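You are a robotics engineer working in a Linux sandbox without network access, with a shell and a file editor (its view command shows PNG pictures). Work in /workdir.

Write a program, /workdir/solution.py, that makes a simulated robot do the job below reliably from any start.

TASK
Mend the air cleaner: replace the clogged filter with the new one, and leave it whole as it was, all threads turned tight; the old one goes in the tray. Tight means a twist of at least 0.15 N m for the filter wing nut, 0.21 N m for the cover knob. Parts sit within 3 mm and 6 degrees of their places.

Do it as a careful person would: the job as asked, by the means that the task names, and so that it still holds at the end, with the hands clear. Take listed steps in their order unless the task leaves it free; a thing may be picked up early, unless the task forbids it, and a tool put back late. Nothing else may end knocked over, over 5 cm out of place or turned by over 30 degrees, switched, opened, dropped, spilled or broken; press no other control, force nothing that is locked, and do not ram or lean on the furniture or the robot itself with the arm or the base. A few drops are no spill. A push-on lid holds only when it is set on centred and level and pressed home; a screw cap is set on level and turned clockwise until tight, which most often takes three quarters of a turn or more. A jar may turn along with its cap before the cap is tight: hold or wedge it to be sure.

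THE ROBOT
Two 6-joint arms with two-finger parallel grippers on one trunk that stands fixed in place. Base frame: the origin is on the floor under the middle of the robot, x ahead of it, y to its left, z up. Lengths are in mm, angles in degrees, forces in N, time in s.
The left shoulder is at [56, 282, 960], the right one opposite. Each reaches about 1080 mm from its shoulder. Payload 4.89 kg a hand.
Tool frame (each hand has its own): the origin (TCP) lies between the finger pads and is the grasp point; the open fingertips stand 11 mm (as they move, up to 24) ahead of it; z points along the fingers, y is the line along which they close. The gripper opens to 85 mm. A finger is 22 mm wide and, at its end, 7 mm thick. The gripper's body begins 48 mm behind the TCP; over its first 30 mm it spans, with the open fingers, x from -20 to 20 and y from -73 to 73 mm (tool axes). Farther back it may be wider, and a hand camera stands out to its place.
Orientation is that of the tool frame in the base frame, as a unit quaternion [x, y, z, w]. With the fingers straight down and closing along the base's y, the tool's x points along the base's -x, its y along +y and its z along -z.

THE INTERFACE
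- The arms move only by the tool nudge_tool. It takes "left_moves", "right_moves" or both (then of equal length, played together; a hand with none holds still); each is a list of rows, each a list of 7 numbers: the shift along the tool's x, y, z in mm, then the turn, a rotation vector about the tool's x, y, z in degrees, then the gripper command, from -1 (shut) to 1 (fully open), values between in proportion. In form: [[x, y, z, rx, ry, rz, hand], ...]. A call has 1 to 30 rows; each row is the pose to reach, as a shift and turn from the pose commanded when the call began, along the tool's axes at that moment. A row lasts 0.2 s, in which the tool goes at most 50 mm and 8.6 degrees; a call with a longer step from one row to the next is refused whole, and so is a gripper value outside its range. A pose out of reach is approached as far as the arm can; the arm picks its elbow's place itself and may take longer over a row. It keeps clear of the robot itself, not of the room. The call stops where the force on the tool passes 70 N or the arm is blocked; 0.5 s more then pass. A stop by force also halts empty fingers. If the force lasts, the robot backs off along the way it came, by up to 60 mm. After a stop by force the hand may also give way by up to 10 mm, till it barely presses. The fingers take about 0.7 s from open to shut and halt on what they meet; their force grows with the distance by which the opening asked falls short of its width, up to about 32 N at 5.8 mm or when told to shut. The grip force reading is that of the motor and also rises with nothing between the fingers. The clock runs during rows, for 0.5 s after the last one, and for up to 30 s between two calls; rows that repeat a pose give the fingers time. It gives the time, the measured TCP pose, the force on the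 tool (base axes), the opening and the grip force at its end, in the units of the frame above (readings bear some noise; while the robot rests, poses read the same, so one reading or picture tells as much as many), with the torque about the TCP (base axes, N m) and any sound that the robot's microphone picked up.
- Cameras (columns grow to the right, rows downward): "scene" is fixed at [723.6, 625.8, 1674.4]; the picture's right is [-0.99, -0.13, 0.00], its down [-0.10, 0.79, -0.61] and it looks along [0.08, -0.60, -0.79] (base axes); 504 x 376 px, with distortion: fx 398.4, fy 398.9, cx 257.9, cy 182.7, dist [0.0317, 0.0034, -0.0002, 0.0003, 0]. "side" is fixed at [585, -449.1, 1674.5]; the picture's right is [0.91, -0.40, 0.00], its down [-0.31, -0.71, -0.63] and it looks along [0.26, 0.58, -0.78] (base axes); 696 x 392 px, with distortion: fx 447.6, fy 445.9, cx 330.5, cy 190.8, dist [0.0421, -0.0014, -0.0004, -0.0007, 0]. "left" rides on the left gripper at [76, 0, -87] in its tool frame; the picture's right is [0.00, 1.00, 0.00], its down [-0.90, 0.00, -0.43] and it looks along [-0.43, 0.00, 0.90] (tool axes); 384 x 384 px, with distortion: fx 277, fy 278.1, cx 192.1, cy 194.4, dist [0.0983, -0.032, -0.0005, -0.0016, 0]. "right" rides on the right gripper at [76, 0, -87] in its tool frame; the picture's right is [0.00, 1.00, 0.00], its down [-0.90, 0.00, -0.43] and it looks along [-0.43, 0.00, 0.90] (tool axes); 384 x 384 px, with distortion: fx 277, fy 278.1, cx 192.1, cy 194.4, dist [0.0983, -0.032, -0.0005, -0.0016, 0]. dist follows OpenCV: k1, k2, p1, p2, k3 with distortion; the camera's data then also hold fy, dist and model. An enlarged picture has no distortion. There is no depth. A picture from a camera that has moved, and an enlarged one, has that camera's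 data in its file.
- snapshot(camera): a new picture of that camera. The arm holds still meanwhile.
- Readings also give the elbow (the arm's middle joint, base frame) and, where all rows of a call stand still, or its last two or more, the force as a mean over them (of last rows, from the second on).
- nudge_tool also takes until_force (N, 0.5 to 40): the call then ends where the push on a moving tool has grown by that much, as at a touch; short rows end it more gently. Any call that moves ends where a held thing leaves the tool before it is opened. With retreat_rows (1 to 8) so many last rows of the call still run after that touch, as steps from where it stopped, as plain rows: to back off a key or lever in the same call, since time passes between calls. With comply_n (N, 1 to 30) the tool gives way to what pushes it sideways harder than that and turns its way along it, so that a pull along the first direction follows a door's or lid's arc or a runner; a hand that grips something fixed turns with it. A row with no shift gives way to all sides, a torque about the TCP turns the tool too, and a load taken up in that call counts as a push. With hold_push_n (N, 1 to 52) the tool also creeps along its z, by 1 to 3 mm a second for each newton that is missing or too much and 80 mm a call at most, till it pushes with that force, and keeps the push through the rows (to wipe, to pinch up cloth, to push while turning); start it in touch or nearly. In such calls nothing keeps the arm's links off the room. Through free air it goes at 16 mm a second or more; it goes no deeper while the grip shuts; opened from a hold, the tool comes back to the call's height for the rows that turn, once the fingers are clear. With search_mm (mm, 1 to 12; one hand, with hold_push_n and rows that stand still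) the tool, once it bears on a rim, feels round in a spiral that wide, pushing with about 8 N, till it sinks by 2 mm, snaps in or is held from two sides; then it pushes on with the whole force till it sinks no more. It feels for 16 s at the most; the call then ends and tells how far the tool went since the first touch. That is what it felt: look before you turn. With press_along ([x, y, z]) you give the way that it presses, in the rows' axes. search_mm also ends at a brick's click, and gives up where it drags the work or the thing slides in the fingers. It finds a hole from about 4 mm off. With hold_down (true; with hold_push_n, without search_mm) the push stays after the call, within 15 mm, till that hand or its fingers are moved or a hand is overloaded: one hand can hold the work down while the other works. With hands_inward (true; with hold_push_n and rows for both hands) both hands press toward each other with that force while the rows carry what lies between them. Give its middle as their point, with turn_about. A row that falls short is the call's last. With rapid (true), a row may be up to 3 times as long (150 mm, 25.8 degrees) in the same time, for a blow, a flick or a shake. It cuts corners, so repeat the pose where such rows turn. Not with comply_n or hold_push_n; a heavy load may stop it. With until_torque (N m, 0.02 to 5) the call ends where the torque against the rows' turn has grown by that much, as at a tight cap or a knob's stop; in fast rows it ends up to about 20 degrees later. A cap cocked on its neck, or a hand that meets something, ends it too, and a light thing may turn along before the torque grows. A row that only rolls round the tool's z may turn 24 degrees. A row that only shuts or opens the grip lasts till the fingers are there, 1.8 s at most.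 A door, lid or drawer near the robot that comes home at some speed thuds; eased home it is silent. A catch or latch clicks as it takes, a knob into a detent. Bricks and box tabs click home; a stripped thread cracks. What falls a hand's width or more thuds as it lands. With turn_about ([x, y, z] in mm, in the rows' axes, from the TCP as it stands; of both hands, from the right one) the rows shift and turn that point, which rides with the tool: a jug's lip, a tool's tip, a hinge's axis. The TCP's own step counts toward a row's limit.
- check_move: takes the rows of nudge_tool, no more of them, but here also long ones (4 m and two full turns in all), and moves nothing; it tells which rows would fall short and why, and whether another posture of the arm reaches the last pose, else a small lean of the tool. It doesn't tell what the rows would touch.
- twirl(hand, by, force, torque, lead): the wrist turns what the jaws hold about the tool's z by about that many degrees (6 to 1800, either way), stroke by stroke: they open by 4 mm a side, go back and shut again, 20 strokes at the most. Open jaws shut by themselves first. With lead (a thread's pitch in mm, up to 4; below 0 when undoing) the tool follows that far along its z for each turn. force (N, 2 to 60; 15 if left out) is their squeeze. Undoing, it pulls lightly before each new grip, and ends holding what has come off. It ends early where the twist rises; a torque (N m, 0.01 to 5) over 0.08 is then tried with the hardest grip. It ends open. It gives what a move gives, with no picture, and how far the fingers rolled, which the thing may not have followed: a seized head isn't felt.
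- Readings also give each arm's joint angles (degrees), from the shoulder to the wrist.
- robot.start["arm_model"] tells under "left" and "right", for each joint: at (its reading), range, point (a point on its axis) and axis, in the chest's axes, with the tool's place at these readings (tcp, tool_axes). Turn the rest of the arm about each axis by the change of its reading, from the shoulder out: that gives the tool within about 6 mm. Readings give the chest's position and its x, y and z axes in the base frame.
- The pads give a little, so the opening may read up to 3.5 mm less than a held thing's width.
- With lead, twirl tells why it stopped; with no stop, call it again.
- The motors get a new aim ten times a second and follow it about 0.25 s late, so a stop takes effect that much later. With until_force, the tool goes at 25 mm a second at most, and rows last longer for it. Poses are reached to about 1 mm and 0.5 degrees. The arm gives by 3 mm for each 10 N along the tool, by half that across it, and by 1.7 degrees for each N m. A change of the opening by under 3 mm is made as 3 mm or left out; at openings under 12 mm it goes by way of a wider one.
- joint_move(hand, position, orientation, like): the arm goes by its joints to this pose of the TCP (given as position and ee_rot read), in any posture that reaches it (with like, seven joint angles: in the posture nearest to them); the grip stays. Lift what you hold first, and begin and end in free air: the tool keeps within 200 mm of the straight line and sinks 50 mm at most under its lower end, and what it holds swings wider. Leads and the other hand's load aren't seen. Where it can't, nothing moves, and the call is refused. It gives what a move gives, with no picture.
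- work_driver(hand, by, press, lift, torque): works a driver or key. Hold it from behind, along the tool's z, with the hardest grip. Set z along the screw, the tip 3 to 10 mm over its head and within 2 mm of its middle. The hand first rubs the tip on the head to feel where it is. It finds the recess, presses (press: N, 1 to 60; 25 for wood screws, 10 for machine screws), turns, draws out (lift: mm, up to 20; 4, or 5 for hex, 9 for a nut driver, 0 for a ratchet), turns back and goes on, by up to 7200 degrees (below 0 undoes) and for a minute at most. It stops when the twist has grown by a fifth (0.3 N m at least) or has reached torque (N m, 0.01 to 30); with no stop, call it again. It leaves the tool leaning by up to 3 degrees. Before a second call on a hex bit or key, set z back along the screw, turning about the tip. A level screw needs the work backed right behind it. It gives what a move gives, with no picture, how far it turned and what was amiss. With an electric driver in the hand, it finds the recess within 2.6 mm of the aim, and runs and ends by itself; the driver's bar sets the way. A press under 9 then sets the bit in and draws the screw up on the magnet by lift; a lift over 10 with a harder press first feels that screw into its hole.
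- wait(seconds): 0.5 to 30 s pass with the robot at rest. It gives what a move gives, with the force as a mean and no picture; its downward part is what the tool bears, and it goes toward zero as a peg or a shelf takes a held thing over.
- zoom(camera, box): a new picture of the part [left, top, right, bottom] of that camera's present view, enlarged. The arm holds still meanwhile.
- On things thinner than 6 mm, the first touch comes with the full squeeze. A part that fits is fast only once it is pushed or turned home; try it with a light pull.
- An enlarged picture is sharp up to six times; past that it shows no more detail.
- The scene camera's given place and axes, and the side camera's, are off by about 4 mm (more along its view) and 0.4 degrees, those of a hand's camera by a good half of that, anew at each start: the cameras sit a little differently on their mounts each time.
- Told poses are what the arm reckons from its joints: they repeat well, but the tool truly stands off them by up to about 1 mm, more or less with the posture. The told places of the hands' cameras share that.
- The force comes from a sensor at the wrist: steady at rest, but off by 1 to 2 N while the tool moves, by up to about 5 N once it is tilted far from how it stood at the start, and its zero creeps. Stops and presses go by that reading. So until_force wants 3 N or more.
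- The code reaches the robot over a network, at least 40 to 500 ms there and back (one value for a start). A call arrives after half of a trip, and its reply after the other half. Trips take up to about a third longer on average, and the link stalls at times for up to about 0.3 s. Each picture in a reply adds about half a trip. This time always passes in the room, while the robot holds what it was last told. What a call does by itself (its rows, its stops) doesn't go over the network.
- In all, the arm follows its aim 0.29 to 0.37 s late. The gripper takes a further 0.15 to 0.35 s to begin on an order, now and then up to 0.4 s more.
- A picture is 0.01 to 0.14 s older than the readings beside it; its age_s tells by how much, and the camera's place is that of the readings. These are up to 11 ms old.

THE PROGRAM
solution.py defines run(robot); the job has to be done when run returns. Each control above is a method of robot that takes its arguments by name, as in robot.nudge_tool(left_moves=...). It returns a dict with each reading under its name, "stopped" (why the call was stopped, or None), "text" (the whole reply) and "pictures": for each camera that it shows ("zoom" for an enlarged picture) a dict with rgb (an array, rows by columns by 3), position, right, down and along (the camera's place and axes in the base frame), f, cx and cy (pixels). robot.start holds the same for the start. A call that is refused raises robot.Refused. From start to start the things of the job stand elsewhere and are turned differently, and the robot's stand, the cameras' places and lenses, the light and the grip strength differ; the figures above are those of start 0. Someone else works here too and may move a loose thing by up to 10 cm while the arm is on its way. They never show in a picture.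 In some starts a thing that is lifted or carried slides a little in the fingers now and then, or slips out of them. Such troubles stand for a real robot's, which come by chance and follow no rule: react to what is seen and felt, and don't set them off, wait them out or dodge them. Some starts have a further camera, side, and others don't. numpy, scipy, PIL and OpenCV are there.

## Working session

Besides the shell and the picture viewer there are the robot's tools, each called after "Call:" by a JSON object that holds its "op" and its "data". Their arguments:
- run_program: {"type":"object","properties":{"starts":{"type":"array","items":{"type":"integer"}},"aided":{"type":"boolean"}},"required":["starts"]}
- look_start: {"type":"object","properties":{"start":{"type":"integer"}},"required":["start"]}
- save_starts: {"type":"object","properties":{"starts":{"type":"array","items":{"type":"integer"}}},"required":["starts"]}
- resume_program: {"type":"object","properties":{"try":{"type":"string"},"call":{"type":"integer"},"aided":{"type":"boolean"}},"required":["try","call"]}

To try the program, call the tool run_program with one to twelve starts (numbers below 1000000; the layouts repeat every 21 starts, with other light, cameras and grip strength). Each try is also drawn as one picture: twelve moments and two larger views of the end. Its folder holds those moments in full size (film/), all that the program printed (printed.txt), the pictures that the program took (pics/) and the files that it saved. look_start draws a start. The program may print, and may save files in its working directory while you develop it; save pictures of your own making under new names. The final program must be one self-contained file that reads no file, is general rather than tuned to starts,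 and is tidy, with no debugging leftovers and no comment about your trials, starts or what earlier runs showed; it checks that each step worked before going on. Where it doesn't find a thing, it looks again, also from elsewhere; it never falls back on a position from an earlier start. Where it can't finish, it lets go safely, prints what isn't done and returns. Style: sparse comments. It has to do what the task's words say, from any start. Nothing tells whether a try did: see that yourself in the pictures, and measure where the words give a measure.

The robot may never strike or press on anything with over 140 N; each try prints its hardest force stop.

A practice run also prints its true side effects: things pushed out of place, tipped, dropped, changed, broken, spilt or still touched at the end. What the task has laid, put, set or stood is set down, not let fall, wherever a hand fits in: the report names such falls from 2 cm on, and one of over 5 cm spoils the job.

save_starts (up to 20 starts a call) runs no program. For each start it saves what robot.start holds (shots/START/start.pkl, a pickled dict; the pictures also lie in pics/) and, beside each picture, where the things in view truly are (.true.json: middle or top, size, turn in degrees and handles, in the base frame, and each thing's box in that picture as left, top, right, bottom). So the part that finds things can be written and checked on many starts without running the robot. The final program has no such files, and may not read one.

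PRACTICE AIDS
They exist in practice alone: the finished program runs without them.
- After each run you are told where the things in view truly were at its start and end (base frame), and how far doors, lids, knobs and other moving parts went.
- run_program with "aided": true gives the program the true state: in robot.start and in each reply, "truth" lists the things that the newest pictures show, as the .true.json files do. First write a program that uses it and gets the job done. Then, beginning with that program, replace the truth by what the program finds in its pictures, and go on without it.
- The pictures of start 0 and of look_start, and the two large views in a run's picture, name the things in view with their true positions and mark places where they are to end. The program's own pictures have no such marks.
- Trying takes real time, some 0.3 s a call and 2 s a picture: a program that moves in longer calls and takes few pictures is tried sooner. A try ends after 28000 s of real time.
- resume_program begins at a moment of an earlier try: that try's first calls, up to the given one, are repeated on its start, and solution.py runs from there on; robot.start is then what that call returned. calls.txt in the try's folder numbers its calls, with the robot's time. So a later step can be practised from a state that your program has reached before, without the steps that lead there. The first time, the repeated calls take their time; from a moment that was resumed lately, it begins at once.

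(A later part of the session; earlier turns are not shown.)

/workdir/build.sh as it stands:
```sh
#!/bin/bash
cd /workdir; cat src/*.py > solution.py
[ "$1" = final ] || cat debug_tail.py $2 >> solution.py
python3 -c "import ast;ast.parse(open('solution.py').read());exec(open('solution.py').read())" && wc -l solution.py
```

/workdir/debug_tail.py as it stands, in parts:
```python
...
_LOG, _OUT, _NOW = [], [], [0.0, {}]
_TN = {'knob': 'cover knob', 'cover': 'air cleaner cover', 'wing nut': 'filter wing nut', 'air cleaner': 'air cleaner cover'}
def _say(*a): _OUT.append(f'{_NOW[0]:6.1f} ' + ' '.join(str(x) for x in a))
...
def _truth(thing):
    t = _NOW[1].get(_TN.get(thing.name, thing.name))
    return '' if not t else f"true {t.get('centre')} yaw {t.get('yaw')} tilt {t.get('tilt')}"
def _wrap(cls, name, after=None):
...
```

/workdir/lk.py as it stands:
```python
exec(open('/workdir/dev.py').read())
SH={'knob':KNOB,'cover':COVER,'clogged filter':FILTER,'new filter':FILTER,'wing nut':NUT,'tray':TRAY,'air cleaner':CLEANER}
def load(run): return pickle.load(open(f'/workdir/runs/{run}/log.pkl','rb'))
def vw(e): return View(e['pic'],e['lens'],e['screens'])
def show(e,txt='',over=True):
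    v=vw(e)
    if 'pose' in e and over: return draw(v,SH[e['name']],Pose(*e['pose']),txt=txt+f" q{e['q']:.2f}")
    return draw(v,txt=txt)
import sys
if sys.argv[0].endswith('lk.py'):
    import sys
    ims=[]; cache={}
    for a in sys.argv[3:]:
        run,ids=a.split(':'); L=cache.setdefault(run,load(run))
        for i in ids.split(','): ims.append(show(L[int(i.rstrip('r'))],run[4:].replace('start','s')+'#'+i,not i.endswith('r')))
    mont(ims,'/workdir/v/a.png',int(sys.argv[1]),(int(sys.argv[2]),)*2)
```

```bash
cd /workdir && sed -i "s/'tray'/'scrap pan'/g" t11.py && python3 t11.py
```

```text
Traceback (most recent call last):
  File "/workdir/t11.py", line 19, in <module>
    w.tray.pose=Pose(turned(T['scrap pan']['yaw']),np.array([*T['scrap pan']['centre'][:2],740.])); w.tray.lost=False
                                                              ~~~~~~~~~~~~~~^^^^^^^^^^
KeyError: 'centre'
```

```bash
cd /workdir && cat shots/3/pics/*scene.true.json | tr -d ' \n' | head -c 1500
```

```text
{"time_s":0.0,"things":[{"name":"newfilter","centre":[764.0,85.0,765.0],"size":[48.0,48.0,50.0],"yaw":-9.0,"tilt":0,"foot_top_z":[740.0,790.0],"box":[291,219,308,242]},{"name":"aircleanercover","centre":[820.0,250.0,893.0],"size":[58.0,58.0,82.0],"yaw":-90.0,"tilt":0,"foot_top_z":[852.0,934.0],"box":[248,221,271,258]},{"name":"coverknob","centre":[820.0,250.0,943.0],"size":[32.0,32.0,18.0],"yaw":-90.0,"tilt":0,"foot_top_z":[934.0,952.0],"box":[253,220,266,232]},{"name":"scrappan","top":[860.0,-60.0,744.0],"size":[114.0,114.0],"yaw":-90.0}]}
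```

```bash
cd /workdir && sed -i "s/T\['scrap pan'\]\['centre'\]/T['scrap pan']['top']/" t11.py && sed -i "s/'air cleaner': 'air cleaner cover'}/'air cleaner': 'air cleaner cover'}/; s/t = _NOW\[1\].get(_TN.get(thing.name, thing.name))/t = _NOW[1].get(_TN.get(thing.name, thing.name)) or (thing.name == 'tray' and _NOW[1].get('scrap pan'))/; s/{t.get('centre')}/{t.get('centre') or t.get('top')}/" debug_tail.py && ./build.sh dev && python3 t11.py
```

```text
1207 solution.py
0 150.0 [-156.  -97.] left left [664.  53. 787.   0.   0.] 72 gap 80.0 0.0 s
1 150.0 [ -2. -77.] left left [816.4  71.4 786.7  45.   15. ] 72 gap 16.9 0.1 s
2 -150.0 [27. 55.] right right [843.1 -88.3 789.5 120.  -60. ] 72 gap 2.8 1.0 s
3 250.0 [ -56. -165.] left left [764.  85. 787.   0.   0.] 72 gap 49.6 0.0 s
4 250.0 [ -61. -136.] left left [759. 114. 787.   0.   0.] 72 gap 47.5 0.0 s
5 200.0 [ -20. -105.] left left [800.  95. 787.  15.   0.] 72 gap 14.0 0.0 s
6 100.0 [ -67. -122.] left left [753. -22. 787.   0.   0.] 72 gap 46.8 0.0 s
7 150.0 [  18. -169.] left left [838. -19. 787.   0.   0.] 72 gap 21.3 0.0 s
8 200.0 [ -83. -106.] left left [737.  94. 787.   0.   0.] 72 gap 13.5 0.0 s
9 100.0 [-30. -79.] left left [790.  21. 787.  30.   0.] 72 gap 12.7 0.0 s
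10 150.0 [-153. -226.] left left [667. -76. 787.   0.   0.] 72 gap 123.6 0.0 s
11 50.0 [-18. -48.] left left [798.8  -1.2 785.8  45.   30. ] 72 gap 14.4 0.2 s
12 200.0 [-70.   6.] left left [750. 206. 794.   0.   0.] 72 gap 9.7 0.1 s
13 150.0 [ -77. -118.] left left [743.  32. 787.   0.   0.] 72 gap 46.3 0.0 s
14 150.0 [ -69. -114.] left left [751.  36. 787.   0.   0.] 72 gap 25.6 0.0 s
15 150.0 [-93. -51.] left left [727.  99. 787.   0.   0.] 72 gap 36.9 0.0 s
16 150.0 [ -28. -199.] left left [792. -49. 787. -15.   0.] 72 gap 14.8 0.0 s
17 150.0 [ -36. -160.] left left [784. -10. 787.   0.   0.] 72 gap 45.7 0.0 s
18 250.0 [  -5. -163.] left left [815.  87. 787.   0.   0.] 72 gap 31.0 0.0 s
19 200.0 [-37. -46.] left left [781.  152.8 786.7  30.   15. ] 72 gap 16.5 0.1 s
20 100.0 [   1. -150.] left left [821. -50. 787.   0.   0.] 72 gap 17.2 0.0 s
```

Call:
{"op": "run_program", "data": {"starts": [0,1,2,3,5,8,9,10,11,12,16,19], "aided": true}}

```text
start 0: the program ran to its end; ended at 981 s after 446 calls; force stops 0; side effects: none; picture: runs/018_start0/film.png
truly, at the start (base frame, mm): new filter middle [664.0, 53.0, 765.0], turned -56.0 degrees; air cleaner cover middle [820.0, 150.0, 893.0], turned -90.0 degrees; cover knob middle [820.0, 150.0, 943.0], turned -90.0 degrees; scrap pan top [799.0, -69.0, 744.0], turned 74.0 degrees
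truly, at the end (base frame, mm): new filter middle [819.0, 150.0, 883.0], turned -56.0 degrees; air cleaner cover middle [821.0, 150.0, 893.0], turned -91.0 degrees; cover knob middle [820.0, 150.0, 943.0], turned 13.0 degrees; clogged filter middle [796.0, -69.0, 769.0], turned -90.0 degrees; scrap pan top [799.0, -69.0, 744.0], turned 74.0 degrees
558 searched new filter
564 Trying again: the arm was stopped on its way.
972 The air cleaner is whole again, with the new filter; the clogged one is in the tray.
cpu 12

start 1: the program ran to its end; ended at 847 s after 472 calls; force stops 0; side effects: none; picture: runs/018_start1/film.png
truly, at the start (base frame, mm): new filter middle [818.0, 73.0, 765.0], turned 129.0 degrees; air cleaner cover middle [820.0, 150.0, 893.0], turned -90.0 degrees; cover knob middle [820.0, 150.0, 943.0], turned -90.0 degrees; scrap pan top [860.0, -160.0, 744.0], turned -90.0 degrees
truly, at the end (base frame, mm): new filter middle [820.0, 150.0, 883.0], turned 81.0 degrees; air cleaner cover middle [820.0, 150.0, 893.0], turned -84.0 degrees; cover knob middle [820.0, 150.0, 943.0], turned 12.0 degrees; clogged filter middle [856.0, -160.0, 769.0], turned -84.0 degrees; scrap pan top [860.0, -160.0, 744.0], turned -90.0 degrees
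839 The air cleaner is whole again, with the new filter; the clogged one is in the tray.
cpu 14

start 2: the program ran to its end; ended at 497 s after 272 calls; force stops 0; side effects: none; picture: runs/018_start2/film.png
truly, at the start (base frame, mm): new filter middle [847.0, -95.0, 765.0], turned 7.0 degrees; air cleaner cover middle [820.0, -150.0, 893.0], turned -90.0 degrees; cover knob middle [820.0, -150.0, 943.0], turned -90.0 degrees; scrap pan top [802.0, -274.0, 744.0], turned 116.0 degrees
truly, at the end (base frame, mm): new filter middle [847.0, -95.0, 765.0], turned 7.0 degrees; air cleaner cover middle [690.0, -380.0, 781.0], turned -90.0 degrees; filter wing nut middle [828.0, -400.0, 749.0], turned -15.0 degrees; cover knob middle [769.0, -450.0, 749.0], turned 46.0 degrees; clogged filter middle [805.0, -276.0, 769.0], turned -90.0 degrees; scrap pan top [802.0, -274.0, 744.0], turned 116.0 degrees
437 Trying again: the arm was stopped on its way.
440 Trying again: the arm was stopped on its way.
442 Trying again: the arm was stopped on its way.
445 Trying again: the arm was stopped on its way.
459 Trying again: the hand met something beside the new filter.
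467 Trying again: the arm was stopped on its way.
470 Trying again: the arm was stopped on its way.
474 Trying again: the arm was stopped on its way.
476 Trying again: the arm was stopped on its way.
479 Trying again: the arm was stopped on its way.
482 Trying again: the arm was stopped on its way.
484 Trying again: the arm was stopped on its way.
487 Trying again: the arm was stopped on its way.
490 Trying again: the arm was stopped on its way.
490 Stopped: it went wrong too often. Not done: fit the new filter, fit the wing nut, fit the cover, fit the knob.
cpu 39

start 3: the program ran to its end; ended at 675 s after 465 calls; force stops 0; side effects: none; picture: runs/018_start3/film.png
truly, at the start (base frame, mm): new filter middle [764.0, 85.0, 765.0], turned -9.0 degrees; air cleaner cover middle [820.0, 250.0, 893.0], turned -90.0 degrees; cover knob middle [820.0, 250.0, 943.0], turned -90.0 degrees; scrap pan top [860.0, -60.0, 744.0], turned -90.0 degrees
truly, at the end (base frame, mm): new filter middle [764.0, 85.0, 765.0], turned -9.0 degrees; air cleaner cover middle [691.0, 401.0, 781.0], turned -90.0 degrees; filter wing nut middle [882.0, 510.0, 749.0], turned -13.0 degrees; cover knob middle [782.0, 460.0, 749.0], turned 48.0 degrees; clogged filter middle [690.0, 172.0, 765.0], turned -90.0 degrees; scrap pan top [860.0, -60.0, 744.0], turned -90.0 degrees
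408 Trying again: the clogged filter isn't where it was.
433 Trying again: the clogged filter isn't where it was.
455 Trying again: the clogged filter isn't where it was.
479 Trying again: the clogged filter isn't where it was.
502 Trying again: the clogged filter isn't where it was.
507 Trying again: the clogged filter isn't where it was.
530 Trying again: the clogged filter isn't where it was.
554 Trying again: the clogged filter isn't where it was.
577 Trying again: the clogged filter isn't where it was.
599 Trying again: the clogged filter isn't where it was.
622 Trying again: the clogged filter isn't where it was.
645 Trying again: the clogged filter isn't where it was.
668 Trying again: the clogged filter isn't where it was.
668 Stopped: it went wrong too often. Not done: put the clogged filter in the tray, fit the new filter, fit the wing nut, fit the cover, fit the knob.
cpu 35

start 5: the program ran to its end; ended at 756 s after 398 calls; force stops 1, the hardest at 70 N; side effects: none; picture: runs/018_start5/film.png
truly, at the start (base frame, mm): new filter middle [800.0, 95.0, 765.0], turned 165.0 degrees; air cleaner cover middle [820.0, 200.0, 893.0], turned -90.0 degrees; cover knob middle [820.0, 200.0, 943.0], turned -90.0 degrees; scrap pan top [860.0, -110.0, 744.0], turned -90.0 degrees
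truly, at the end (base frame, mm): new filter middle [800.0, 95.0, 765.0], turned 165.0 degrees; air cleaner cover middle [870.0, 471.0, 781.0], turned -90.0 degrees; filter wing nut middle [689.0, 499.0, 749.0], turned -14.0 degrees; cover knob middle [769.0, 420.0, 749.0], turned 45.0 degrees; clogged filter middle [681.0, -77.0, 764.0], turned -135.0 degrees; scrap pan top [860.0, -110.0, 744.0], turned -90.0 degrees
438 Trying again: the clogged filter slipped out of the fingers.
559 Trying again: the clogged filter doesn't stay in one place.
732 Trying again: the clogged filter isn't where it was.
744 Trying again: the arm was stopped on its way.
746 Trying again: the arm was stopped on its way.
747 Trying again: the arm was stopped on its way.
747 Stopped: it went wrong too often. Not done: put the clogged filter in the tray, fit the new filter, fit the wing nut, fit the cover, fit the knob.
cpu 39

start 8: the program ran to its end; ended at 799 s after 435 calls; force stops 0; side effects: none; picture: runs/018_start8/film.png
truly, at the start (base frame, mm): new filter middle [737.0, 94.0, 765.0], turned -59.0 degrees; air cleaner cover middle [820.0, 200.0, 893.0], turned -90.0 degrees; cover knob middle [820.0, 200.0, 943.0], turned -90.0 degrees; scrap pan top [788.0, -35.0, 744.0], turned 161.0 degrees
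truly, at the end (base frame, mm): new filter middle [820.0, 199.0, 883.0], turned -59.0 degrees; air cleaner cover middle [821.0, 200.0, 893.0], turned -90.0 degrees; cover knob middle [820.0, 200.0, 943.0], turned 15.0 degrees; clogged filter middle [787.0, -32.0, 769.0], turned -90.0 degrees; scrap pan top [788.0, -35.0, 744.0], turned 161.0 degrees
442 searched new filter
792 The air cleaner is whole again, with the new filter; the clogged one is in the tray.
cpu 11

start 9: the program ran to its end; ended at 949 s after 477 calls; force stops 0; side effects: none; picture: runs/018_start9/film.png
truly, at the start (base frame, mm): new filter middle [790.0, 21.0, 765.0], turned 167.0 degrees; air cleaner cover middle [820.0, 100.0, 893.0], turned -90.0 degrees; cover knob middle [820.0, 100.0, 943.0], turned -90.0 degrees; scrap pan top [860.0, -210.0, 744.0], turned -90.0 degrees
truly, at the end (base frame, mm): new filter middle [820.0, 99.0, 883.0], turned 135.0 degrees; air cleaner cover middle [820.0, 100.0, 893.0], turned -89.0 degrees; filter wing nut middle [820.0, 100.0, 917.0], turned -43.0 degrees; cover knob middle [820.0, 100.0, 943.0], turned 15.0 degrees; clogged filter middle [860.0, -213.0, 769.0], turned -90.0 degrees; scrap pan top [860.0, -210.0, 744.0], turned -90.0 degrees
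419 Trying again: the wing nut slipped out of the fingers.
581 searched wing nut
940 The air cleaner is whole again, with the new filter; the clogged one is in the tray.
cpu 29

start 10: the program ran to its end; ended at 776 s after 457 calls; force stops 0; side effects: none; picture: runs/018_start10/film.png
truly, at the start (base frame, mm): new filter middle [667.0, -76.0, 765.0], turned -50.0 degrees; air cleaner cover middle [820.0, 150.0, 893.0], turned -90.0 degrees; cover knob middle [820.0, 150.0, 943.0], turned -90.0 degrees; scrap pan top [864.0, -64.0, 744.0], turned 1.0 degrees
truly, at the end (base frame, mm): new filter middle [820.0, 150.0, 883.0], turned -50.0 degrees; air cleaner cover middle [820.0, 150.0, 893.0], turned -90.0 degrees; cover knob middle [820.0, 150.0, 943.0], turned 11.0 degrees; clogged filter middle [862.0, -65.0, 769.0], turned -90.0 degrees
614 Trying again: the cover isn't where it was.
768 The air cleaner is whole again, with the new filter; the clogged one is in the tray.
cpu 13

start 11: the program ran to its end; ended at 838 s after 462 calls; force stops 0; side effects: none; picture: runs/018_start11/film.png
truly, at the start (base frame, mm): new filter middle [802.0, 2.0, 765.0], turned 4.0 degrees; air cleaner cover middle [820.0, 50.0, 893.0], turned -90.0 degrees; cover knob middle [820.0, 50.0, 943.0], turned -90.0 degrees; scrap pan top [676.0, -172.0, 744.0], turned -176.0 degrees
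truly, at the end (base frame, mm): new filter middle [821.0, 49.0, 883.0], turned -42.0 degrees; air cleaner cover middle [821.0, 49.0, 893.0], turned -90.0 degrees; filter wing nut middle [820.0, 50.0, 917.0], turned -39.0 degrees; cover knob middle [820.0, 50.0, 943.0], turned 12.0 degrees; clogged filter middle [671.0, -170.0, 769.0], turned -90.0 degrees; scrap pan top [676.0, -172.0, 744.0], turned -176.0 degrees
379 Trying again: the wing nut slipped out of the fingers.
832 The air cleaner is whole again, with the new filter; the clogged one is in the tray.
cpu 31

start 12: the program ran to its end; ended at 909 s after 482 calls; force stops 0; side effects: none; picture: runs/018_start12/film.png
truly, at the start (base frame, mm): new filter middle [750.0, 206.0, 765.0], turned 71.0 degrees; air cleaner cover middle [820.0, 200.0, 893.0], turned -90.0 degrees; cover knob middle [820.0, 200.0, 943.0], turned -90.0 degrees; scrap pan top [744.0, -37.0, 744.0], turned -112.0 degrees
truly, at the end (base frame, mm): new filter middle [820.0, 200.0, 883.0], turned 75.0 degrees; air cleaner cover middle [821.0, 200.0, 893.0], turned -91.0 degrees; filter wing nut middle [820.0, 200.0, 917.0], turned -42.0 degrees; cover knob middle [820.0, 200.0, 943.0], turned 12.0 degrees; clogged filter middle [742.0, -38.0, 769.0], turned -90.0 degrees; scrap pan top [744.0, -37.0, 744.0], turned -112.0 degrees
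442 Trying again: the new filter slipped out of the fingers.
544 Trying again: the wing nut isn't where it was.
902 The air cleaner is whole again, with the new filter; the clogged one is in the tray.
cpu 24

start 16: the program ran to its end; ended at 893 s after 479 calls; force stops 0; side effects: none; picture: runs/018_start16/film.png
truly, at the start (base frame, mm): new filter middle [792.0, -49.0, 765.0], turned 176.0 degrees; air cleaner cover middle [820.0, 150.0, 893.0], turned -90.0 degrees; cover knob middle [820.0, 150.0, 943.0], turned -90.0 degrees; scrap pan top [860.0, -160.0, 744.0], turned -90.0 degrees
truly, at the end (base frame, mm): new filter middle [820.0, 150.0, 883.0], turned -166.0 degrees; air cleaner cover middle [821.0, 150.0, 893.0], turned -90.0 degrees; cover knob middle [820.0, 150.0, 943.0], turned 11.0 degrees; clogged filter middle [860.0, -162.0, 769.0], turned -89.0 degrees; scrap pan top [860.0, -160.0, 744.0], turned -90.0 degrees
509 searched new filter
885 The air cleaner is whole again, with the new filter; the clogged one is in the tray.
cpu 12

start 19: the program ran to its end; ended at 445 s after 245 calls; force stops 0; side effects: none; picture: runs/018_start19/film.png
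truly, at the start (base frame, mm): new filter middle [783.0, 154.0, 765.0], turned -103.0 degrees; air cleaner cover middle [820.0, 200.0, 893.0], turned -90.0 degrees; cover knob middle [820.0, 200.0, 943.0], turned -90.0 degrees; scrap pan top [865.0, 3.0, 744.0], turned -4.0 degrees
truly, at the end (base frame, mm): new filter middle [783.0, 154.0, 765.0], turned -103.0 degrees; air cleaner cover middle [702.0, 331.0, 781.0], turned -90.0 degrees; filter wing nut middle [839.0, 480.0, 749.0], turned -15.0 degrees; cover knob middle [767.0, 420.0, 749.0], turned 48.0 degrees; clogged filter middle [702.0, 0.0, 765.0], turned -90.0 degrees; scrap pan top [865.0, 3.0, 744.0], turned -4.0 degrees
406 Trying again: the place for the clogged filter is out of reach.
408 Trying again: the place for the clogged filter is out of reach.
410 Trying again: the place for the clogged filter is out of reach.
412 Trying again: the place for the clogged filter is out of reach.
413 Trying again: the place for the clogged filter is out of reach.
415 Trying again: the place for the clogged filter is out of reach.
417 Trying again: the place for the clogged filter is out of reach.
418 Trying again: the place for the clogged filter is out of reach.
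420 Trying again: the place for the clogged filter is out of reach.
422 Trying again: the place for the clogged filter is out of reach.
423 Trying again: the place for the clogged filter is out of reach.
425 Trying again: the place for the clogged filter is out of reach.
426 Trying again: the place for the clogged filter is out of reach.
428 Trying again: the place for the clogged filter is out of reach.
428 Stopped: it went wrong too often. Not done: put the clogged filter in the tray, fit the new filter, fit the wing nut, fit the cover, fit the knob.
cpu 10
```

```bash
cd /workdir && w() { awk -v a=$2 -v b=$3 '$1>=a && $1<=b' runs/$1/trace.txt | cut -c1-${4:-190}; }; declare -f w > w.sh; echo S0; w 018_start0 530 575 260; echo S2; w 018_start2 425 470 220
```

```text
S0
 531.3     play l 2 [ 819.2  149.8 1013.4    0.     0. ] at [ 818.3  149.9 1013.8] 0 w 47.2 Fz -1.1 Mz 0.03 [-0.2 -0.2]  
 531.3   hold#22 True [-0.5 -0.4 48.2] tilt 1.2 [818.3 149.5 990.5] true [819.0, 149.0, 992.0] yaw -56.0 tilt 0
 533.5     play l 1 [ 819.6  150.2 1002.4    0.     0. ] at [ 819.4  150.1 1002.2] 0 w 47.2 Fz -1.0 Mz 0.02 [-0.2  0. ]  
 539.4     play l 25 [819.6 150.2 902.4   0.    0. ] at [819.7 150.2 911.5] 0 w 47.2 Fz -0.9 Mz -0.01 [-0.4  0. ] {'until_force': 4} stopped in row 25 (left hand): the force on the tool changed
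 557.6     play l 2 [819.7 150.2 911.5   0.3  -0.1] at [818.1 150.4 905.1] 0 w 46.8 Fz 4.4 Mz -0.02 [12.4 -3.2] {'hold_push_n': 8, 'search_mm': 4} 
 557.6         103.3, 86.3, 90.0, -20.0] | right_elbow: [-55.1, -371.0, 1366.1] | left joints allow a turn about the tool's z of: [180.0, -160.0] | the left tool went since the first touch: [-1.3, 0.0, -0.1] | chest position: [0.1, -0.1, 960.1] | chest axes: [
 557.6   hold#23 True [-0.9 -0.6 48. ] tilt 1.4 [818.7 149.8 882. ] true [819.0, 150.0, 883.0] yaw -56.0 tilt 0
 561.4     play l 1 [818.1 150.4 905.1  -0.3   0.5] at [818.1 150.4 905.1] 0 w 72.0 Fz -0.1 Mz 0.01 [-0.6 -0.6]  
 561.4 > spot_on_stud new filter
 563.8     play l 6 [819.1 149.9 996.2   0.    0. ] at [816.3 151.  992. ] 0 w 72.0 Fz -1.2 Mz 0.01 [-0.7 -1. ]  
 563.8 PRINT Trying again: the arm was stopped on its way.
 563.8 > spot_on_stud new filter
 565.2     play l 1 [819.1 149.9 996.2   0.    0. ] at [819.4 149.4 996.7] 0 w 72.0 Fz -1.3 Mz 0.02 [-1.1 -0.1]  
 565.2   inspect#24 left new filter [818.9 150.  882. ] yaw 2 tilt 1 moved [ 0.4  0.1 -1.1] q 0.72 true [819.0, 150.0, 883.0] yaw -56.0 tilt 0
 565.2 > pick wing nut 
 565.2   PLAN wing nut tilt 0 left [698.4 280.8 766.2 -16.6   0. ] 50
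 568.9     play l 8 [698.4 280.8 799.2 -16.6   0. ] at [698.4 279.8 798.7] -17 w 72.0 Fz -0.2 Mz 0.03 [-0.5 -0.9]  
 570.6     play l 1 [698.4 280.8 799.2 -16.6   0. ] at [698.4 279.8 798.7] -17 w 50.0 Fz -0.6 Mz 0.03 [-0.1 -1.2]  
 570.6   inspect#25 left wing nut [698.4 280.9 749.3] yaw 164 tilt 0 moved [-0.  0. -0.] q 0.66 true [700.0, 281.0, 749.0] yaw -16.0 tilt 0
 570.6   PLAN wing nut tilt 0 left [698.4 280.9 766.2 -16.2   0. ] 50
 572.8     play l 1 [698.4 280.9 799.2 -16.2   0. ] at [698.2 280.6 798.7] -16 w 50.0 Fz -0.4 Mz 0.03 [-0.5 -0.4]  
S2
 425.1     play r 3 [ 806.1 -274.9  835.    -0.     0.2] at [ 806.5 -275.1  835.1] 0 w 72.5 Fz 0.0 Mz -0.01 [0.9 1.1]  
 425.1   inspect#25 right clogged filter [ 805.8 -275.3  769.4] yaw -1 tilt 0 moved [-0.5 -0.4 -0. ] q 0.67 true [805.0, -276.0, 769.0] yaw -90.0 tilt 0
 425.1   inspect#26 right tray [ 803.4 -273.5  752.9] yaw 26 tilt 0 moved [-2.9  1.8 -0.2] q 0.71 true [802.0, -274.0, 752.0] yaw 116.0 tilt 0
 425.1 > pick new filter 
 425.1   PLAN new filter tilt 0 right [841.3 -88.6 793.3 -60.   30. ] 72
 429.2     play r 6 [ 670.9 -165.9  857.   -30.    15.2] at [ 670.9 -165.9  857.8] -30 w 72.5 Fz 0.2 Mz -0.05 [0.7 1. ]  
 431.3     play r 6 [822.9 -56.7 857.  -60.   30. ] at [823.5 -57.  857.5] -60 w 72.5 Fz 0.1 Mz -0.1 [1.  0.8]  
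 431.3   inspect#27 right new filter [848.4 -94.3 765.4] yaw -8 tilt 0 moved [ 4.9 -1.9 -0.1] q 0.69 true [847.0, -95.0, 765.0] yaw 7.0 tilt 0
 431.3   PLAN new filter tilt 0 right [845.2 -88.8 791.8 120.  -45. ] 72
 437.3     play r 25 [812.3 -31.8 857.6 120.  -45. ] at [814.7 -42.2 856.6] 55 w 72.5 Fz 1.5 Mz 0.01 [0.7 0.3]  
 437.3 PRINT Trying again: the arm was stopped on its way.
 437.3 > pick new filter 
 437.3   PLAN new filter tilt 0 right [845.2 -88.8 791.8 120.  -45. ] 72
 439.9     play r 9 [812.3 -31.8 857.6 120.  -45. ] at [812.4 -42.4 856.4] 59 w 72.5 Fz 1.1 Mz -0.03 [1.  0.2]  
 439.9 PRINT Trying again: the arm was stopped on its way.
 439.9 > pick new filter 
 439.9   PLAN new filter tilt 0 right [845.2 -88.8 791.8 120.  -45. ] 72
 442.0     play r 9 [812.3 -31.8 857.6 120.  -45. ] at [811.3 -42.6 856.8] 62 w 72.5 Fz 1.2 Mz -0.05 [1.3 0. ]  
 442.0 PRINT Trying again: the arm was stopped on its way.
 442.0 > pick new filter 
 442.0   PLAN new filter tilt 0 right [845.2 -88.8 791.8 120.  -45. ] 72
 444.8     play r 8 [812.3 -31.8 857.6 120.  -45. ] at [810.  -42.6 856.8] 66 w 72.5 Fz 2.1 Mz 0.01 [0.7 1. ]  
 444.8 PRINT Trying again: the arm was stopped on its way.
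 444.8 > pick new filter 
 444.8   PLAN new filter tilt 0 right [845.2 -88.8 791.8 120.  -45. ] 72
 449.3     play r 8 [812.3 -31.8 857.6 120.  -45. ] at [812.1 -32.1 857.6] 120 w 72.5 Fz -0.1 Mz -0.07 [0.1 1. ]  
 449.3   inspect#28 right new filter [848.2 -94.2 765.4] yaw -4 tilt 1 moved [-0.2  0.1  0. ] q 0.81 true [847.0, -95.0, 765.0] yaw 7.0 tilt 0
 449.3   PLAN new filter tilt 1 right [844.9 -88.6 791.8 120.  -45. ] 72
 452.4     play r 1 [812.  -31.6 857.7 120.  -45. ] at [812.  -31.9 857.4] 120 w 72.5 Fz 0.1 Mz -0.07 [0.  1.2]  
 456.9     play r 3 [844.9 -88.6 791.8 120.  -45. ] at [842.5 -83.9 797.7] 120 w 72.5 Fz 0.8 Mz -0.19 [1.  1.1] {'until_force': 5} stopped in row 3 (right hand): the force on the tool changed
 459.3     play r 8 [812.  -31.6 857.7 120.  -45. ] at [811.3 -31.4 856.8] 120 w 72.5 Fz -0.4 Mz -0.1 [0.6 1.2]  
 459.3 PRINT Trying again: the hand met something beside the new filter.
 459.3 > relocate new filter
 461.5 > find new filter
 461.5   snap#29 right
 461.5   inspect#30 right new filter [848.3 -94.6 765.4] yaw -3 tilt 0 moved [ 0.4  0.4 -0.1] q 0.78 true [847.0, -95.0, 765.0] yaw 7.0 tilt 0
 461.5 > pick new filter 
 461.5   PLAN new filter tilt 0 right [847.7 -92.4 801.2 -75.   15. ] 72
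 465.2     play r 1 [811.3 -31.4 870.6 120.3 -44.9] at [811.8 -30.8 871. ] 120 w 72.5 Fz -0.8 Mz -0.15 [0.9 1.9]  
 466.8     play r 26 [844.5 -80.5 885.6 -75.   15. ] at [815.8 -38.  873. ] 94 w 72.5 Fz 0.8 Mz -0.06 [0.6 1.8]  
 466.8 PRINT Trying again: the arm was stopped on its way.
 466.8 > pick new filter 
 466.8   PLAN new filter tilt 0 right [847.7 -92.4 801.2 -75.   15. ] 72
 469.5     play r 23 [844.5 -80.5 885.6 -75.   15. ] at [814.5 -39.4 872.5] 93 w 72.5 Fz 0.3 Mz -0.02 [0.5 1.6]  
 469.5 PRINT Trying again: the arm was stopped on its way.
 469.5 > pick new filter 
 469.5   PLAN new filter tilt 0 right [847.7 -92.4 801.2 -75.   15. ] 72
```

```bash
cd /workdir && . w.sh; echo S3; w 018_start3 385 434 | grep -v "  play"; echo S5;  w 018_start5 430 560 | grep -v "  play" | head -50; w 018_start5 700 748 220; echo S19; w 018_start19 395 408
```

```text
S3
 386.2 > free_spot  [820.  250.1 988.6] clogged filter
 386.2 > set_down left [690.  170.  739.7]
 398.1   inspect#17 left clogged filter [689.7 172.7 764.6] yaw -1 tilt 0 moved [-0.1  1.2 -0. ] q 0.83 true [690.0, 172.0, 765.0] yaw -90.0 tilt 0
 398.1 > pick clogged filter 
 398.1   PLAN clogged filter tilt 0 right [689.6 172.7 786.6   0.    0. ] 72
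 408.4   inspect#18 right clogged filter [689.7 169.3 764.5] yaw 5 tilt 0 moved [ 0.1 -3.4 -0. ] q 0.31 true [690.0, 172.0, 765.0] yaw -90.0 tilt 0
 408.4 PRINT Trying again: the clogged filter isn't where it was.
 408.4 > relocate clogged filter
 410.8 > find clogged filter
 410.8   snap#19 right
 410.8   inspect#20 right clogged filter [689.8 168.4 764.5] yaw -11 tilt 0 moved [ 1.4 -0.1 -0.1] q 0.29 true [690.0, 172.0, 765.0] yaw -90.0 tilt 0
 410.8   snap#21 scene
 410.8   inspect#22 scene clogged filter [688.8 177.7 764.6] yaw -4 tilt 0 moved [-1.5 -1.5 -0. ] q 0.42 true [690.0, 172.0, 765.0] yaw -90.0 tilt 0
 410.8   inspect#23 scene clogged filter [683.1 206.8 764.6] yaw -2 tilt 0 moved [ 0.1 -1.  -0. ] q 0.23 true [690.0, 172.0, 765.0] yaw -90.0 tilt 0
 410.8   inspect#24 scene clogged filter [425.3 192.6 764.6] yaw 1 tilt 0 moved [ 1.1  0.4 -0. ] q 0.24 true [690.0, 172.0, 765.0] yaw -90.0 tilt 0
 410.8   inspect#25 scene clogged filter [416.5 127.2 764.6] yaw 4 tilt 0 moved [ -3.7 -11.2  -0. ] q 0.26 true [690.0, 172.0, 765.0] yaw -90.0 tilt 0
 410.8   snap#26 side
 410.8   inspect#27 side clogged filter [880.3 154.  764.6] yaw 3 tilt 0 moved [ -5.4 -11.6  -0. ] q 0.13 true [690.0, 172.0, 765.0] yaw -90.0 tilt 0
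 410.8   inspect#28 side clogged filter [974.8 253.8 764.6] yaw 0 tilt 0 moved [ 1.  -1.6 -0. ] q 0.18 true [690.0, 172.0, 765.0] yaw -90.0 tilt 0
 410.8   inspect#29 side clogged filter [623.1 281.9 764.6] yaw -3 tilt 0 moved [ 3.3 -3.1 -0. ] q 0.12 true [690.0, 172.0, 765.0] yaw -90.0 tilt 0
 410.8   inspect#30 side clogged filter [903.4 370.7 764.6] yaw -1 tilt 0 moved [-0.6 -9.2 -0. ] q 0.23 true [690.0, 172.0, 765.0] yaw -90.0 tilt 0
 424.2   snap#31 left
 424.2   inspect#32 left clogged filter [689.4 172.6 764.6] yaw 1 tilt 0 moved [ 1.5  0.2 -0. ] q 0.83 true [690.0, 172.0, 765.0] yaw -90.0 tilt 0
 424.2 > pick clogged filter 
 424.2   PLAN clogged filter tilt 0 right [689.3 172.6 786.6   0.    0. ] 72
 432.7   inspect#33 right clogged filter [689.7 169.3 764.6] yaw 3 tilt 0 moved [ 0.3 -3.3 -0. ] q 0.34 true [690.0, 172.0, 765.0] yaw -90.0 tilt 0
 432.7 PRINT Trying again: the clogged filter isn't where it was.
 432.7 > relocate clogged filter
S5
 430.3 > free_spot  [819.5 199.8 989. ] clogged filter
 430.3 > set_down left [690.  120.  740.2]
 437.7 PRINT Trying again: the clogged filter slipped out of the fingers.
 437.7 > relocate clogged filter
 441.0 > find clogged filter
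 441.0   snap#17 left
 441.0   inspect#18 left clogged filter [692.5 105.3 765.1] yaw 1 tilt 180 moved [ 0.5  0.5 -0. ] q 0.72 true [693.0, 104.0, 765.0] yaw -96.0 tilt 0
 441.0 > pick clogged filter 
 441.0   PLAN clogged filter tilt 180 right [688.  105.3 785.7   0.   30. ] 72
 457.6   inspect#19 right clogged filter [695.3 104.4 764.9] yaw -7 tilt 180 moved [ 2.7 -0.8 -0.2] q 0.49 true [693.0, 104.0, 765.0] yaw -96.0 tilt 0
 457.6   PLAN clogged filter tilt 180 right [688.9 104.4 784.1   0.   45. ] 72
 459.7   inspect#20 right clogged filter [696.1 104.5 764.6] yaw -13 tilt 180 moved [ 0.8  0.1 -0.3] q 0.49 true [693.0, 104.0, 765.0] yaw -96.0 tilt 0
 459.7   PLAN clogged filter tilt 180 right [689.7 104.5 783.8   0.   45. ] 72
 466.6   inspect#21 right clogged filter [696.5 104.1 764.5] yaw -14 tilt 180 moved [ 0.3 -0.4 -0.1] q 0.51 true [693.0, 104.0, 765.0] yaw -96.0 tilt 0
 472.1 > free_spot  [624.8 104.9 835.5] clogged filter
 472.1 > set_down right [690.   40.  740.2]
 482.9   inspect#22 right clogged filter [690.8  39.3 764. ] yaw 134 tilt 89 moved [ 1.1 -0.3 -0.6] q 0.4 true [690.0, 40.0, 764.0] yaw -135.0 tilt 90
 482.9 > pick clogged filter 
 482.9   PLAN clogged filter tilt 89 right [682.7  47.6 771.9 -45.9  30. ] 72
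 486.9   inspect#23 right clogged filter [692.1  38.4 763.1] yaw -45 tilt 89 moved [-33.7  34.5  -0.8] q 0.55 true [690.0, 40.0, 764.0] yaw -135.0 tilt 90
 486.9   PLAN clogged filter tilt 89 right [701.7  28.9 769.6 -44.8 -45. ] 72
 491.0   inspect#24 right clogged filter [690.7  39.9 763. ] yaw -46 tilt 90 moved [-1.   1.9  0.6] q 0.43 true [690.0, 40.0, 764.0] yaw -135.0 tilt 90
 491.0   PLAN clogged filter tilt 90 right [700.   30.3 769.3 -46.  -45. ] 72
 498.4   inspect#25 right clogged filter [689.8  40.8 763. ] yaw 135 tilt 91 moved [ 34.1 -34.5   0.2] q 0.5 true [690.0, 40.0, 764.0] yaw -135.0 tilt 90
 504.5 > free_spot  [745.4 -17.7 841.2] clogged filter
 504.5 > set_down right [710.    0.  740.2]
 515.3   inspect#26 right clogged filter [714.2   0.3 764.8] yaw 1 tilt 180 moved [ 3.8 -0.3 49.5] q 0.5 true [712.0, 0.0, 765.0] yaw -105.0 tilt 0
 515.3 > pick clogged filter 
 515.3   PLAN clogged filter tilt 180 right [709.7   0.3 785.4   0.   30. ] 72
 517.5   inspect#27 right clogged filter [711.7   0.1 764.5] yaw 1 tilt 0 moved [ -2.5  -0.2 -50. ] q 0.53 true [712.0, 0.0, 765.0] yaw -105.0 tilt 0
 517.5   PLAN clogged filter tilt 0 right [711.7   0.1 786.6   0.    0. ] 72
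 520.2   inspect#28 right clogged filter [713.    0.2 764.4] yaw 5 tilt 180 moved [ 1.3  0.  49.7] q 0.45 true [712.0, 0.0, 765.0] yaw -105.0 tilt 0
 520.2   PLAN clogged filter tilt 180 right [708.5   0.2 785.1   0.   30. ] 72
 522.9   inspect#29 right clogged filter [712.1   0.5 764.2] yaw 1 tilt 0 moved [ -0.9   0.3 -50.1] q 0.55 true [712.0, 0.0, 765.0] yaw -105.0 tilt 0
 522.9   PLAN clogged filter tilt 0 right [712.1   0.4 786.2   0.    0. ] 72
 525.4   inspect#30 right clogged filter [712.6   0.1 764. ] yaw 3 tilt 0 moved [ 0.6 -0.3 -0.1] q 0.45 true [712.0, 0.0, 765.0] yaw -105.0 tilt 0
 525.4   PLAN clogged filter tilt 0 right [712.5   0.1 786.1   0.    0. ] 72
 530.1   inspect#31 right clogged filter [713.1   0.  763.9] yaw -2 tilt 0 moved [ 0.5 -0.1 -0.1] q 0.46 true [712.0, 0.0, 765.0] yaw -105.0 tilt 0
 538.1   inspect#32 right tray [ 858.7 -110.1  752.6] yaw 0 tilt 0 moved [ 2.4 -1.1 -0.1] q 0.57 true [860.0, -110.0, 752.0] yaw -90.0 tilt 0
 538.1 > set_down right [ 858.7 -110.   744.1]
 547.0   inspect#33 right clogged filter [ 859.5 -110.5  768.9] yaw 4 tilt 180 moved [ 0.1 -0.2 49.7] q 0.45 true [859.0, -110.0, 769.0] yaw -105.0 tilt 0
 547.0   inspect#34 right tray [ 863.8 -111.3  752.4] yaw 1 tilt 0 moved [ 5.1 -1.2 -0.2] q 0.57 true [860.0, -110.0, 752.0] yaw -90.0 tilt 0
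 547.0 > pick clogged filter 
 547.0   PLAN clogged filter tilt 180 right [ 855.2 -111.6  789.6   15.    30. ] 72
 550.6   inspect#35 right clogged filter [ 858.2 -111.   768.6] yaw -8 tilt 0 moved [ -1.3  -0.5 -50.1] q 0.47 true [859.0, -110.0, 769.0] yaw -105.0 tilt 0
 550.6   PLAN clogged filter tilt 0 right [ 858.2 -110.9  790.7    0.     0. ] 72
 553.3   inspect#36 right clogged filter [ 859.8 -110.5  768.5] yaw 5 tilt 180 moved [ 1.6  0.5 49.7] q 0.45 true [859.0, -110.0, 769.0] yaw -105.0 tilt 0
 553.3   PLAN clogged filter tilt 180 right [ 855.5 -111.6  789.1   15.    30. ] 72
 556.2   inspect#37 right clogged filter [ 859.1 -110.6  768.2] yaw 3 tilt 0 moved [ -0.7  -0.2 -50.1] q 0.53 true [859.0, -110.0, 769.0] yaw -105.0 tilt 0
 556.2   PLAN clogged filter tilt 0 right [ 859.1 -110.6  790.3    0.     0. ] 72
 700.6     play r 9 [ 774.4 -153.9  838.1  -45.1  -59.2] at [ 774.5 -153.8  837.8] -45 w 71.9 Fz -1.9 Mz -0.1 [ 0.4 -0.3]  
 700.6   inspect#65 right clogged filter [691.  -69.6 765.1] yaw 126 tilt 0 moved [ 0.7 -0.1 -0. ] q 0.51 true [692.0, -71.0, 765.0] yaw -144.0 tilt 180
 700.6 > pick clogged filter 
 700.6   PLAN clogged filter tilt 0 right [691.  -69.7 787.1   0.    0. ] 72
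 705.4     play r 10 [691.  -69.7 830.4   0.    0. ] at [691.4 -69.6 830. ] 0 w 71.9 Fz 0.2 Mz 0.0 [ 0.  -0.2]  
 705.4   inspect#66 right clogged filter [694.1 -71.5 765. ] yaw -1 tilt 180 moved [ 3.  -1.9 49.7] q 0.5 true [692.0, -71.0, 765.0] yaw -144.0 tilt 180
 705.4   PLAN clogged filter tilt 180 right [689.6 -71.5 785.6   0.   30. ] 72
 708.3     play r 4 [649.2 -71.5 855.5   0.   30. ] at [649.5 -71.9 855.7] 0 w 71.9 Fz 1.2 Mz -0.01 [1.2 1. ]  
 708.3   inspect#67 right clogged filter [695.  -71.3 764.8] yaw -3 tilt 180 moved [ 0.9  0.2 -0.1] q 0.48 true [692.0, -71.0, 765.0] yaw -144.0 tilt 180
 708.3   PLAN clogged filter tilt 180 right [690.5 -71.3 785.5   0.   30. ] 72
 711.1     play r 1 [650.1 -71.3 855.4   0.   30. ] at [649.7 -71.7 855.6] 0 w 71.9 Fz 1.8 Mz 0.0 [1.1 0.8]  
 715.3     play r 3 [690.5 -71.3 785.5   0.   30. ] at [689.9 -71.2 786. ] 0 w 71.9 Fz 1.7 Mz 0.04 [0.5 0.4] {'until_force': 5} 
 715.3   inspect#68 right clogged filter [697.5 -71.4 764.9] yaw -7 tilt 180 moved [ 2.5 -0.2  0.1] q 0.51 true [692.0, -71.0, 765.0] yaw -144.0 tilt 180
 718.2     play r 1 [690.5 -71.3 785.5   0.   30. ] at [689.9 -71.2 786.4] 0 w 46.9 Fz 1.6 Mz 0.03 [1.1 0.4]  
 720.5     play r 7 [650.1 -71.3 855.4   0.   30. ] at [650.2 -71.3 856.1] 0 w 46.9 Fz 0.7 Mz 0.03 [0.9 0.3]  
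 720.5 > free_spot  [655.3 -71.4 834.5] clogged filter
 720.5 > set_down right [690.  -70.  740.2]
 724.9     play r 13 [705.2 -85.2 791.  -45.  -60.2] at [704.8 -84.5 790.8] -45 w 46.9 Fz -2.6 Mz -0.14 [ 0.  -0.6]  
 727.9     play r 12 [705.2 -85.2 757.  -45.  -60.2] at [704.5 -84.7 764.5] -45 w 46.9 Fz -1.6 Mz -0.04 [ 0.9 -0.3] {'until_force': 4} stopped in row 11 (right hand): the force on the tool change
 729.6     play r 1 [704.5 -84.7 764.5 -45.1 -60.6] at [704.5 -84.6 764.5] -45 w 72.3 Fz -2.4 Mz -0.01 [0.5 0.3]  
 732.4     play r 10 [ 788.3 -168.8  831.5  -45.1  -60.6] at [ 788.3 -168.1  832.4] -45 w 72.3 Fz -2.7 Mz -0.04 [ 0.9 -0.2]  
 732.4   inspect#69 right clogged filter [682.9 -77.3 763.9] yaw 135 tilt 94 moved [-6.1 -7.6  1.5] q 0.43 true [681.0, -77.0, 764.0] yaw -135.0 tilt 90
 732.4 PRINT Trying again: the clogged filter isn't where it was.
 732.4 > relocate clogged filter
 735.6 > find clogged filter
 735.6   snap#70 right
 735.6   inspect#71 right clogged filter [685.7 -79.7 763.9] yaw 135 tilt 93 moved [ 35.4 -35.2   1.1] q 0.42 true [681.0, -77.0, 764.0] yaw -135.0 tilt 90
 735.6   inspect#72 right clogged filter [ 592.6 -141.   765. ] yaw 24 tilt 0 moved [ -5.3   1.2 -49.9] q 0.28 true [681.0, -77.0, 764.0] yaw -135.0 tilt 90
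 735.6   inspect#73 right clogged filter [486.5 -52.5 764. ] yaw 71 tilt 90 moved [-14.4 -44.3  -0. ] q 0.46 true [681.0, -77.0, 764.0] yaw -135.0 tilt 90
 735.6 > pick clogged filter 
 735.6   PLAN clogged filter tilt 90 right [491.  -39.8 770.4  70.5 -45. ] 72
 743.7     play r 15 [517.4  34.8 849.5  70.5 -45. ] at [ 768.2 -155.   832.4] -37 w 72.3 Fz -2.3 Mz -0.06 [0.1 0.1]  
 743.7 PRINT Trying again: the arm was stopped on its way.
 743.7 > pick clogged filter 
 743.7   PLAN clogged filter tilt 90 right [491.  -39.8 770.4  70.5 -45. ] 72
 745.7     play r 14 [517.4  34.8 849.5  70.5 -45. ] at [ 758.7 -149.2  833.1] -34 w 72.3 Fz -2.9 Mz -0.12 [ 0.  -0.3]  
 745.7 PRINT Trying again: the arm was stopped on its way.
 745.7 > pick clogged filter 
 745.7   PLAN clogged filter tilt 90 right [491.  -39.8 770.4  70.5 -45. ] 72
 747.1     play r 14 [517.4  34.8 849.5  70.5 -45. ] at [ 739.2 -136.3  834.8] -27 w 72.3 Fz -3.4 Mz -0.13 [ 0.  -0.4]  
 747.1 PRINT Trying again: the arm was stopped on its way.
 747.1 PRINT Stopped: it went wrong too often. Not done: put the clogged filter in the tray, fit the new filter, fit the wing nut, fit the cover, fit the knob.
 747.1 > withdraw left
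S19
 396.6     play l 1 [819.4 198.6 905.3   0.    0. ] at [819.2 198.9 905. ] 0 w 47.4 Fz 0.9 Mz 0.03 [1.4 0.3]  
 401.7     play l 3 [ 819.4  198.6 1011.3    0.     0. ] at [ 819.   198.8 1011.2] 0 w 47.4 Fz -0.5 Mz 0.03 [1.2 0.2] {'until_force': 15} 
 403.1     play l 2 [ 819.   198.8 1035.3    0.5   -0.1] at [ 819.2  198.7 1035. ] 0 w 47.4 Fz -0.1 Mz 0.02 [1.9 0.2]  
 406.5     play l 13 [840.6   8.6 902.3   0.    0. ] at [839.8   8.5 902.4] 0 w 47.4 Fz -0.7 Mz 0.03 [ 0.1 -0.2]  
 406.5   inspect#17 left tray [861.    1.6 752.8] yaw -4 tilt 0 moved [ 0.5 -6.9 -0. ] q 0.7 true [865.0, 3.0, 752.0] yaw -4.0 tilt 0
 406.5 > set_down left [861.1   1.6 744.3]
 406.5 PRINT Trying again: the place for the clogged filter is out of reach.
```

```bash
cd /workdir && python3 lk.py 5 300 018_start3:18,18r 018_start5:18,18r,19r,22,22r,23r,24r,26r,33r,65r,66r,67r,73
```

```text
(no output)
```

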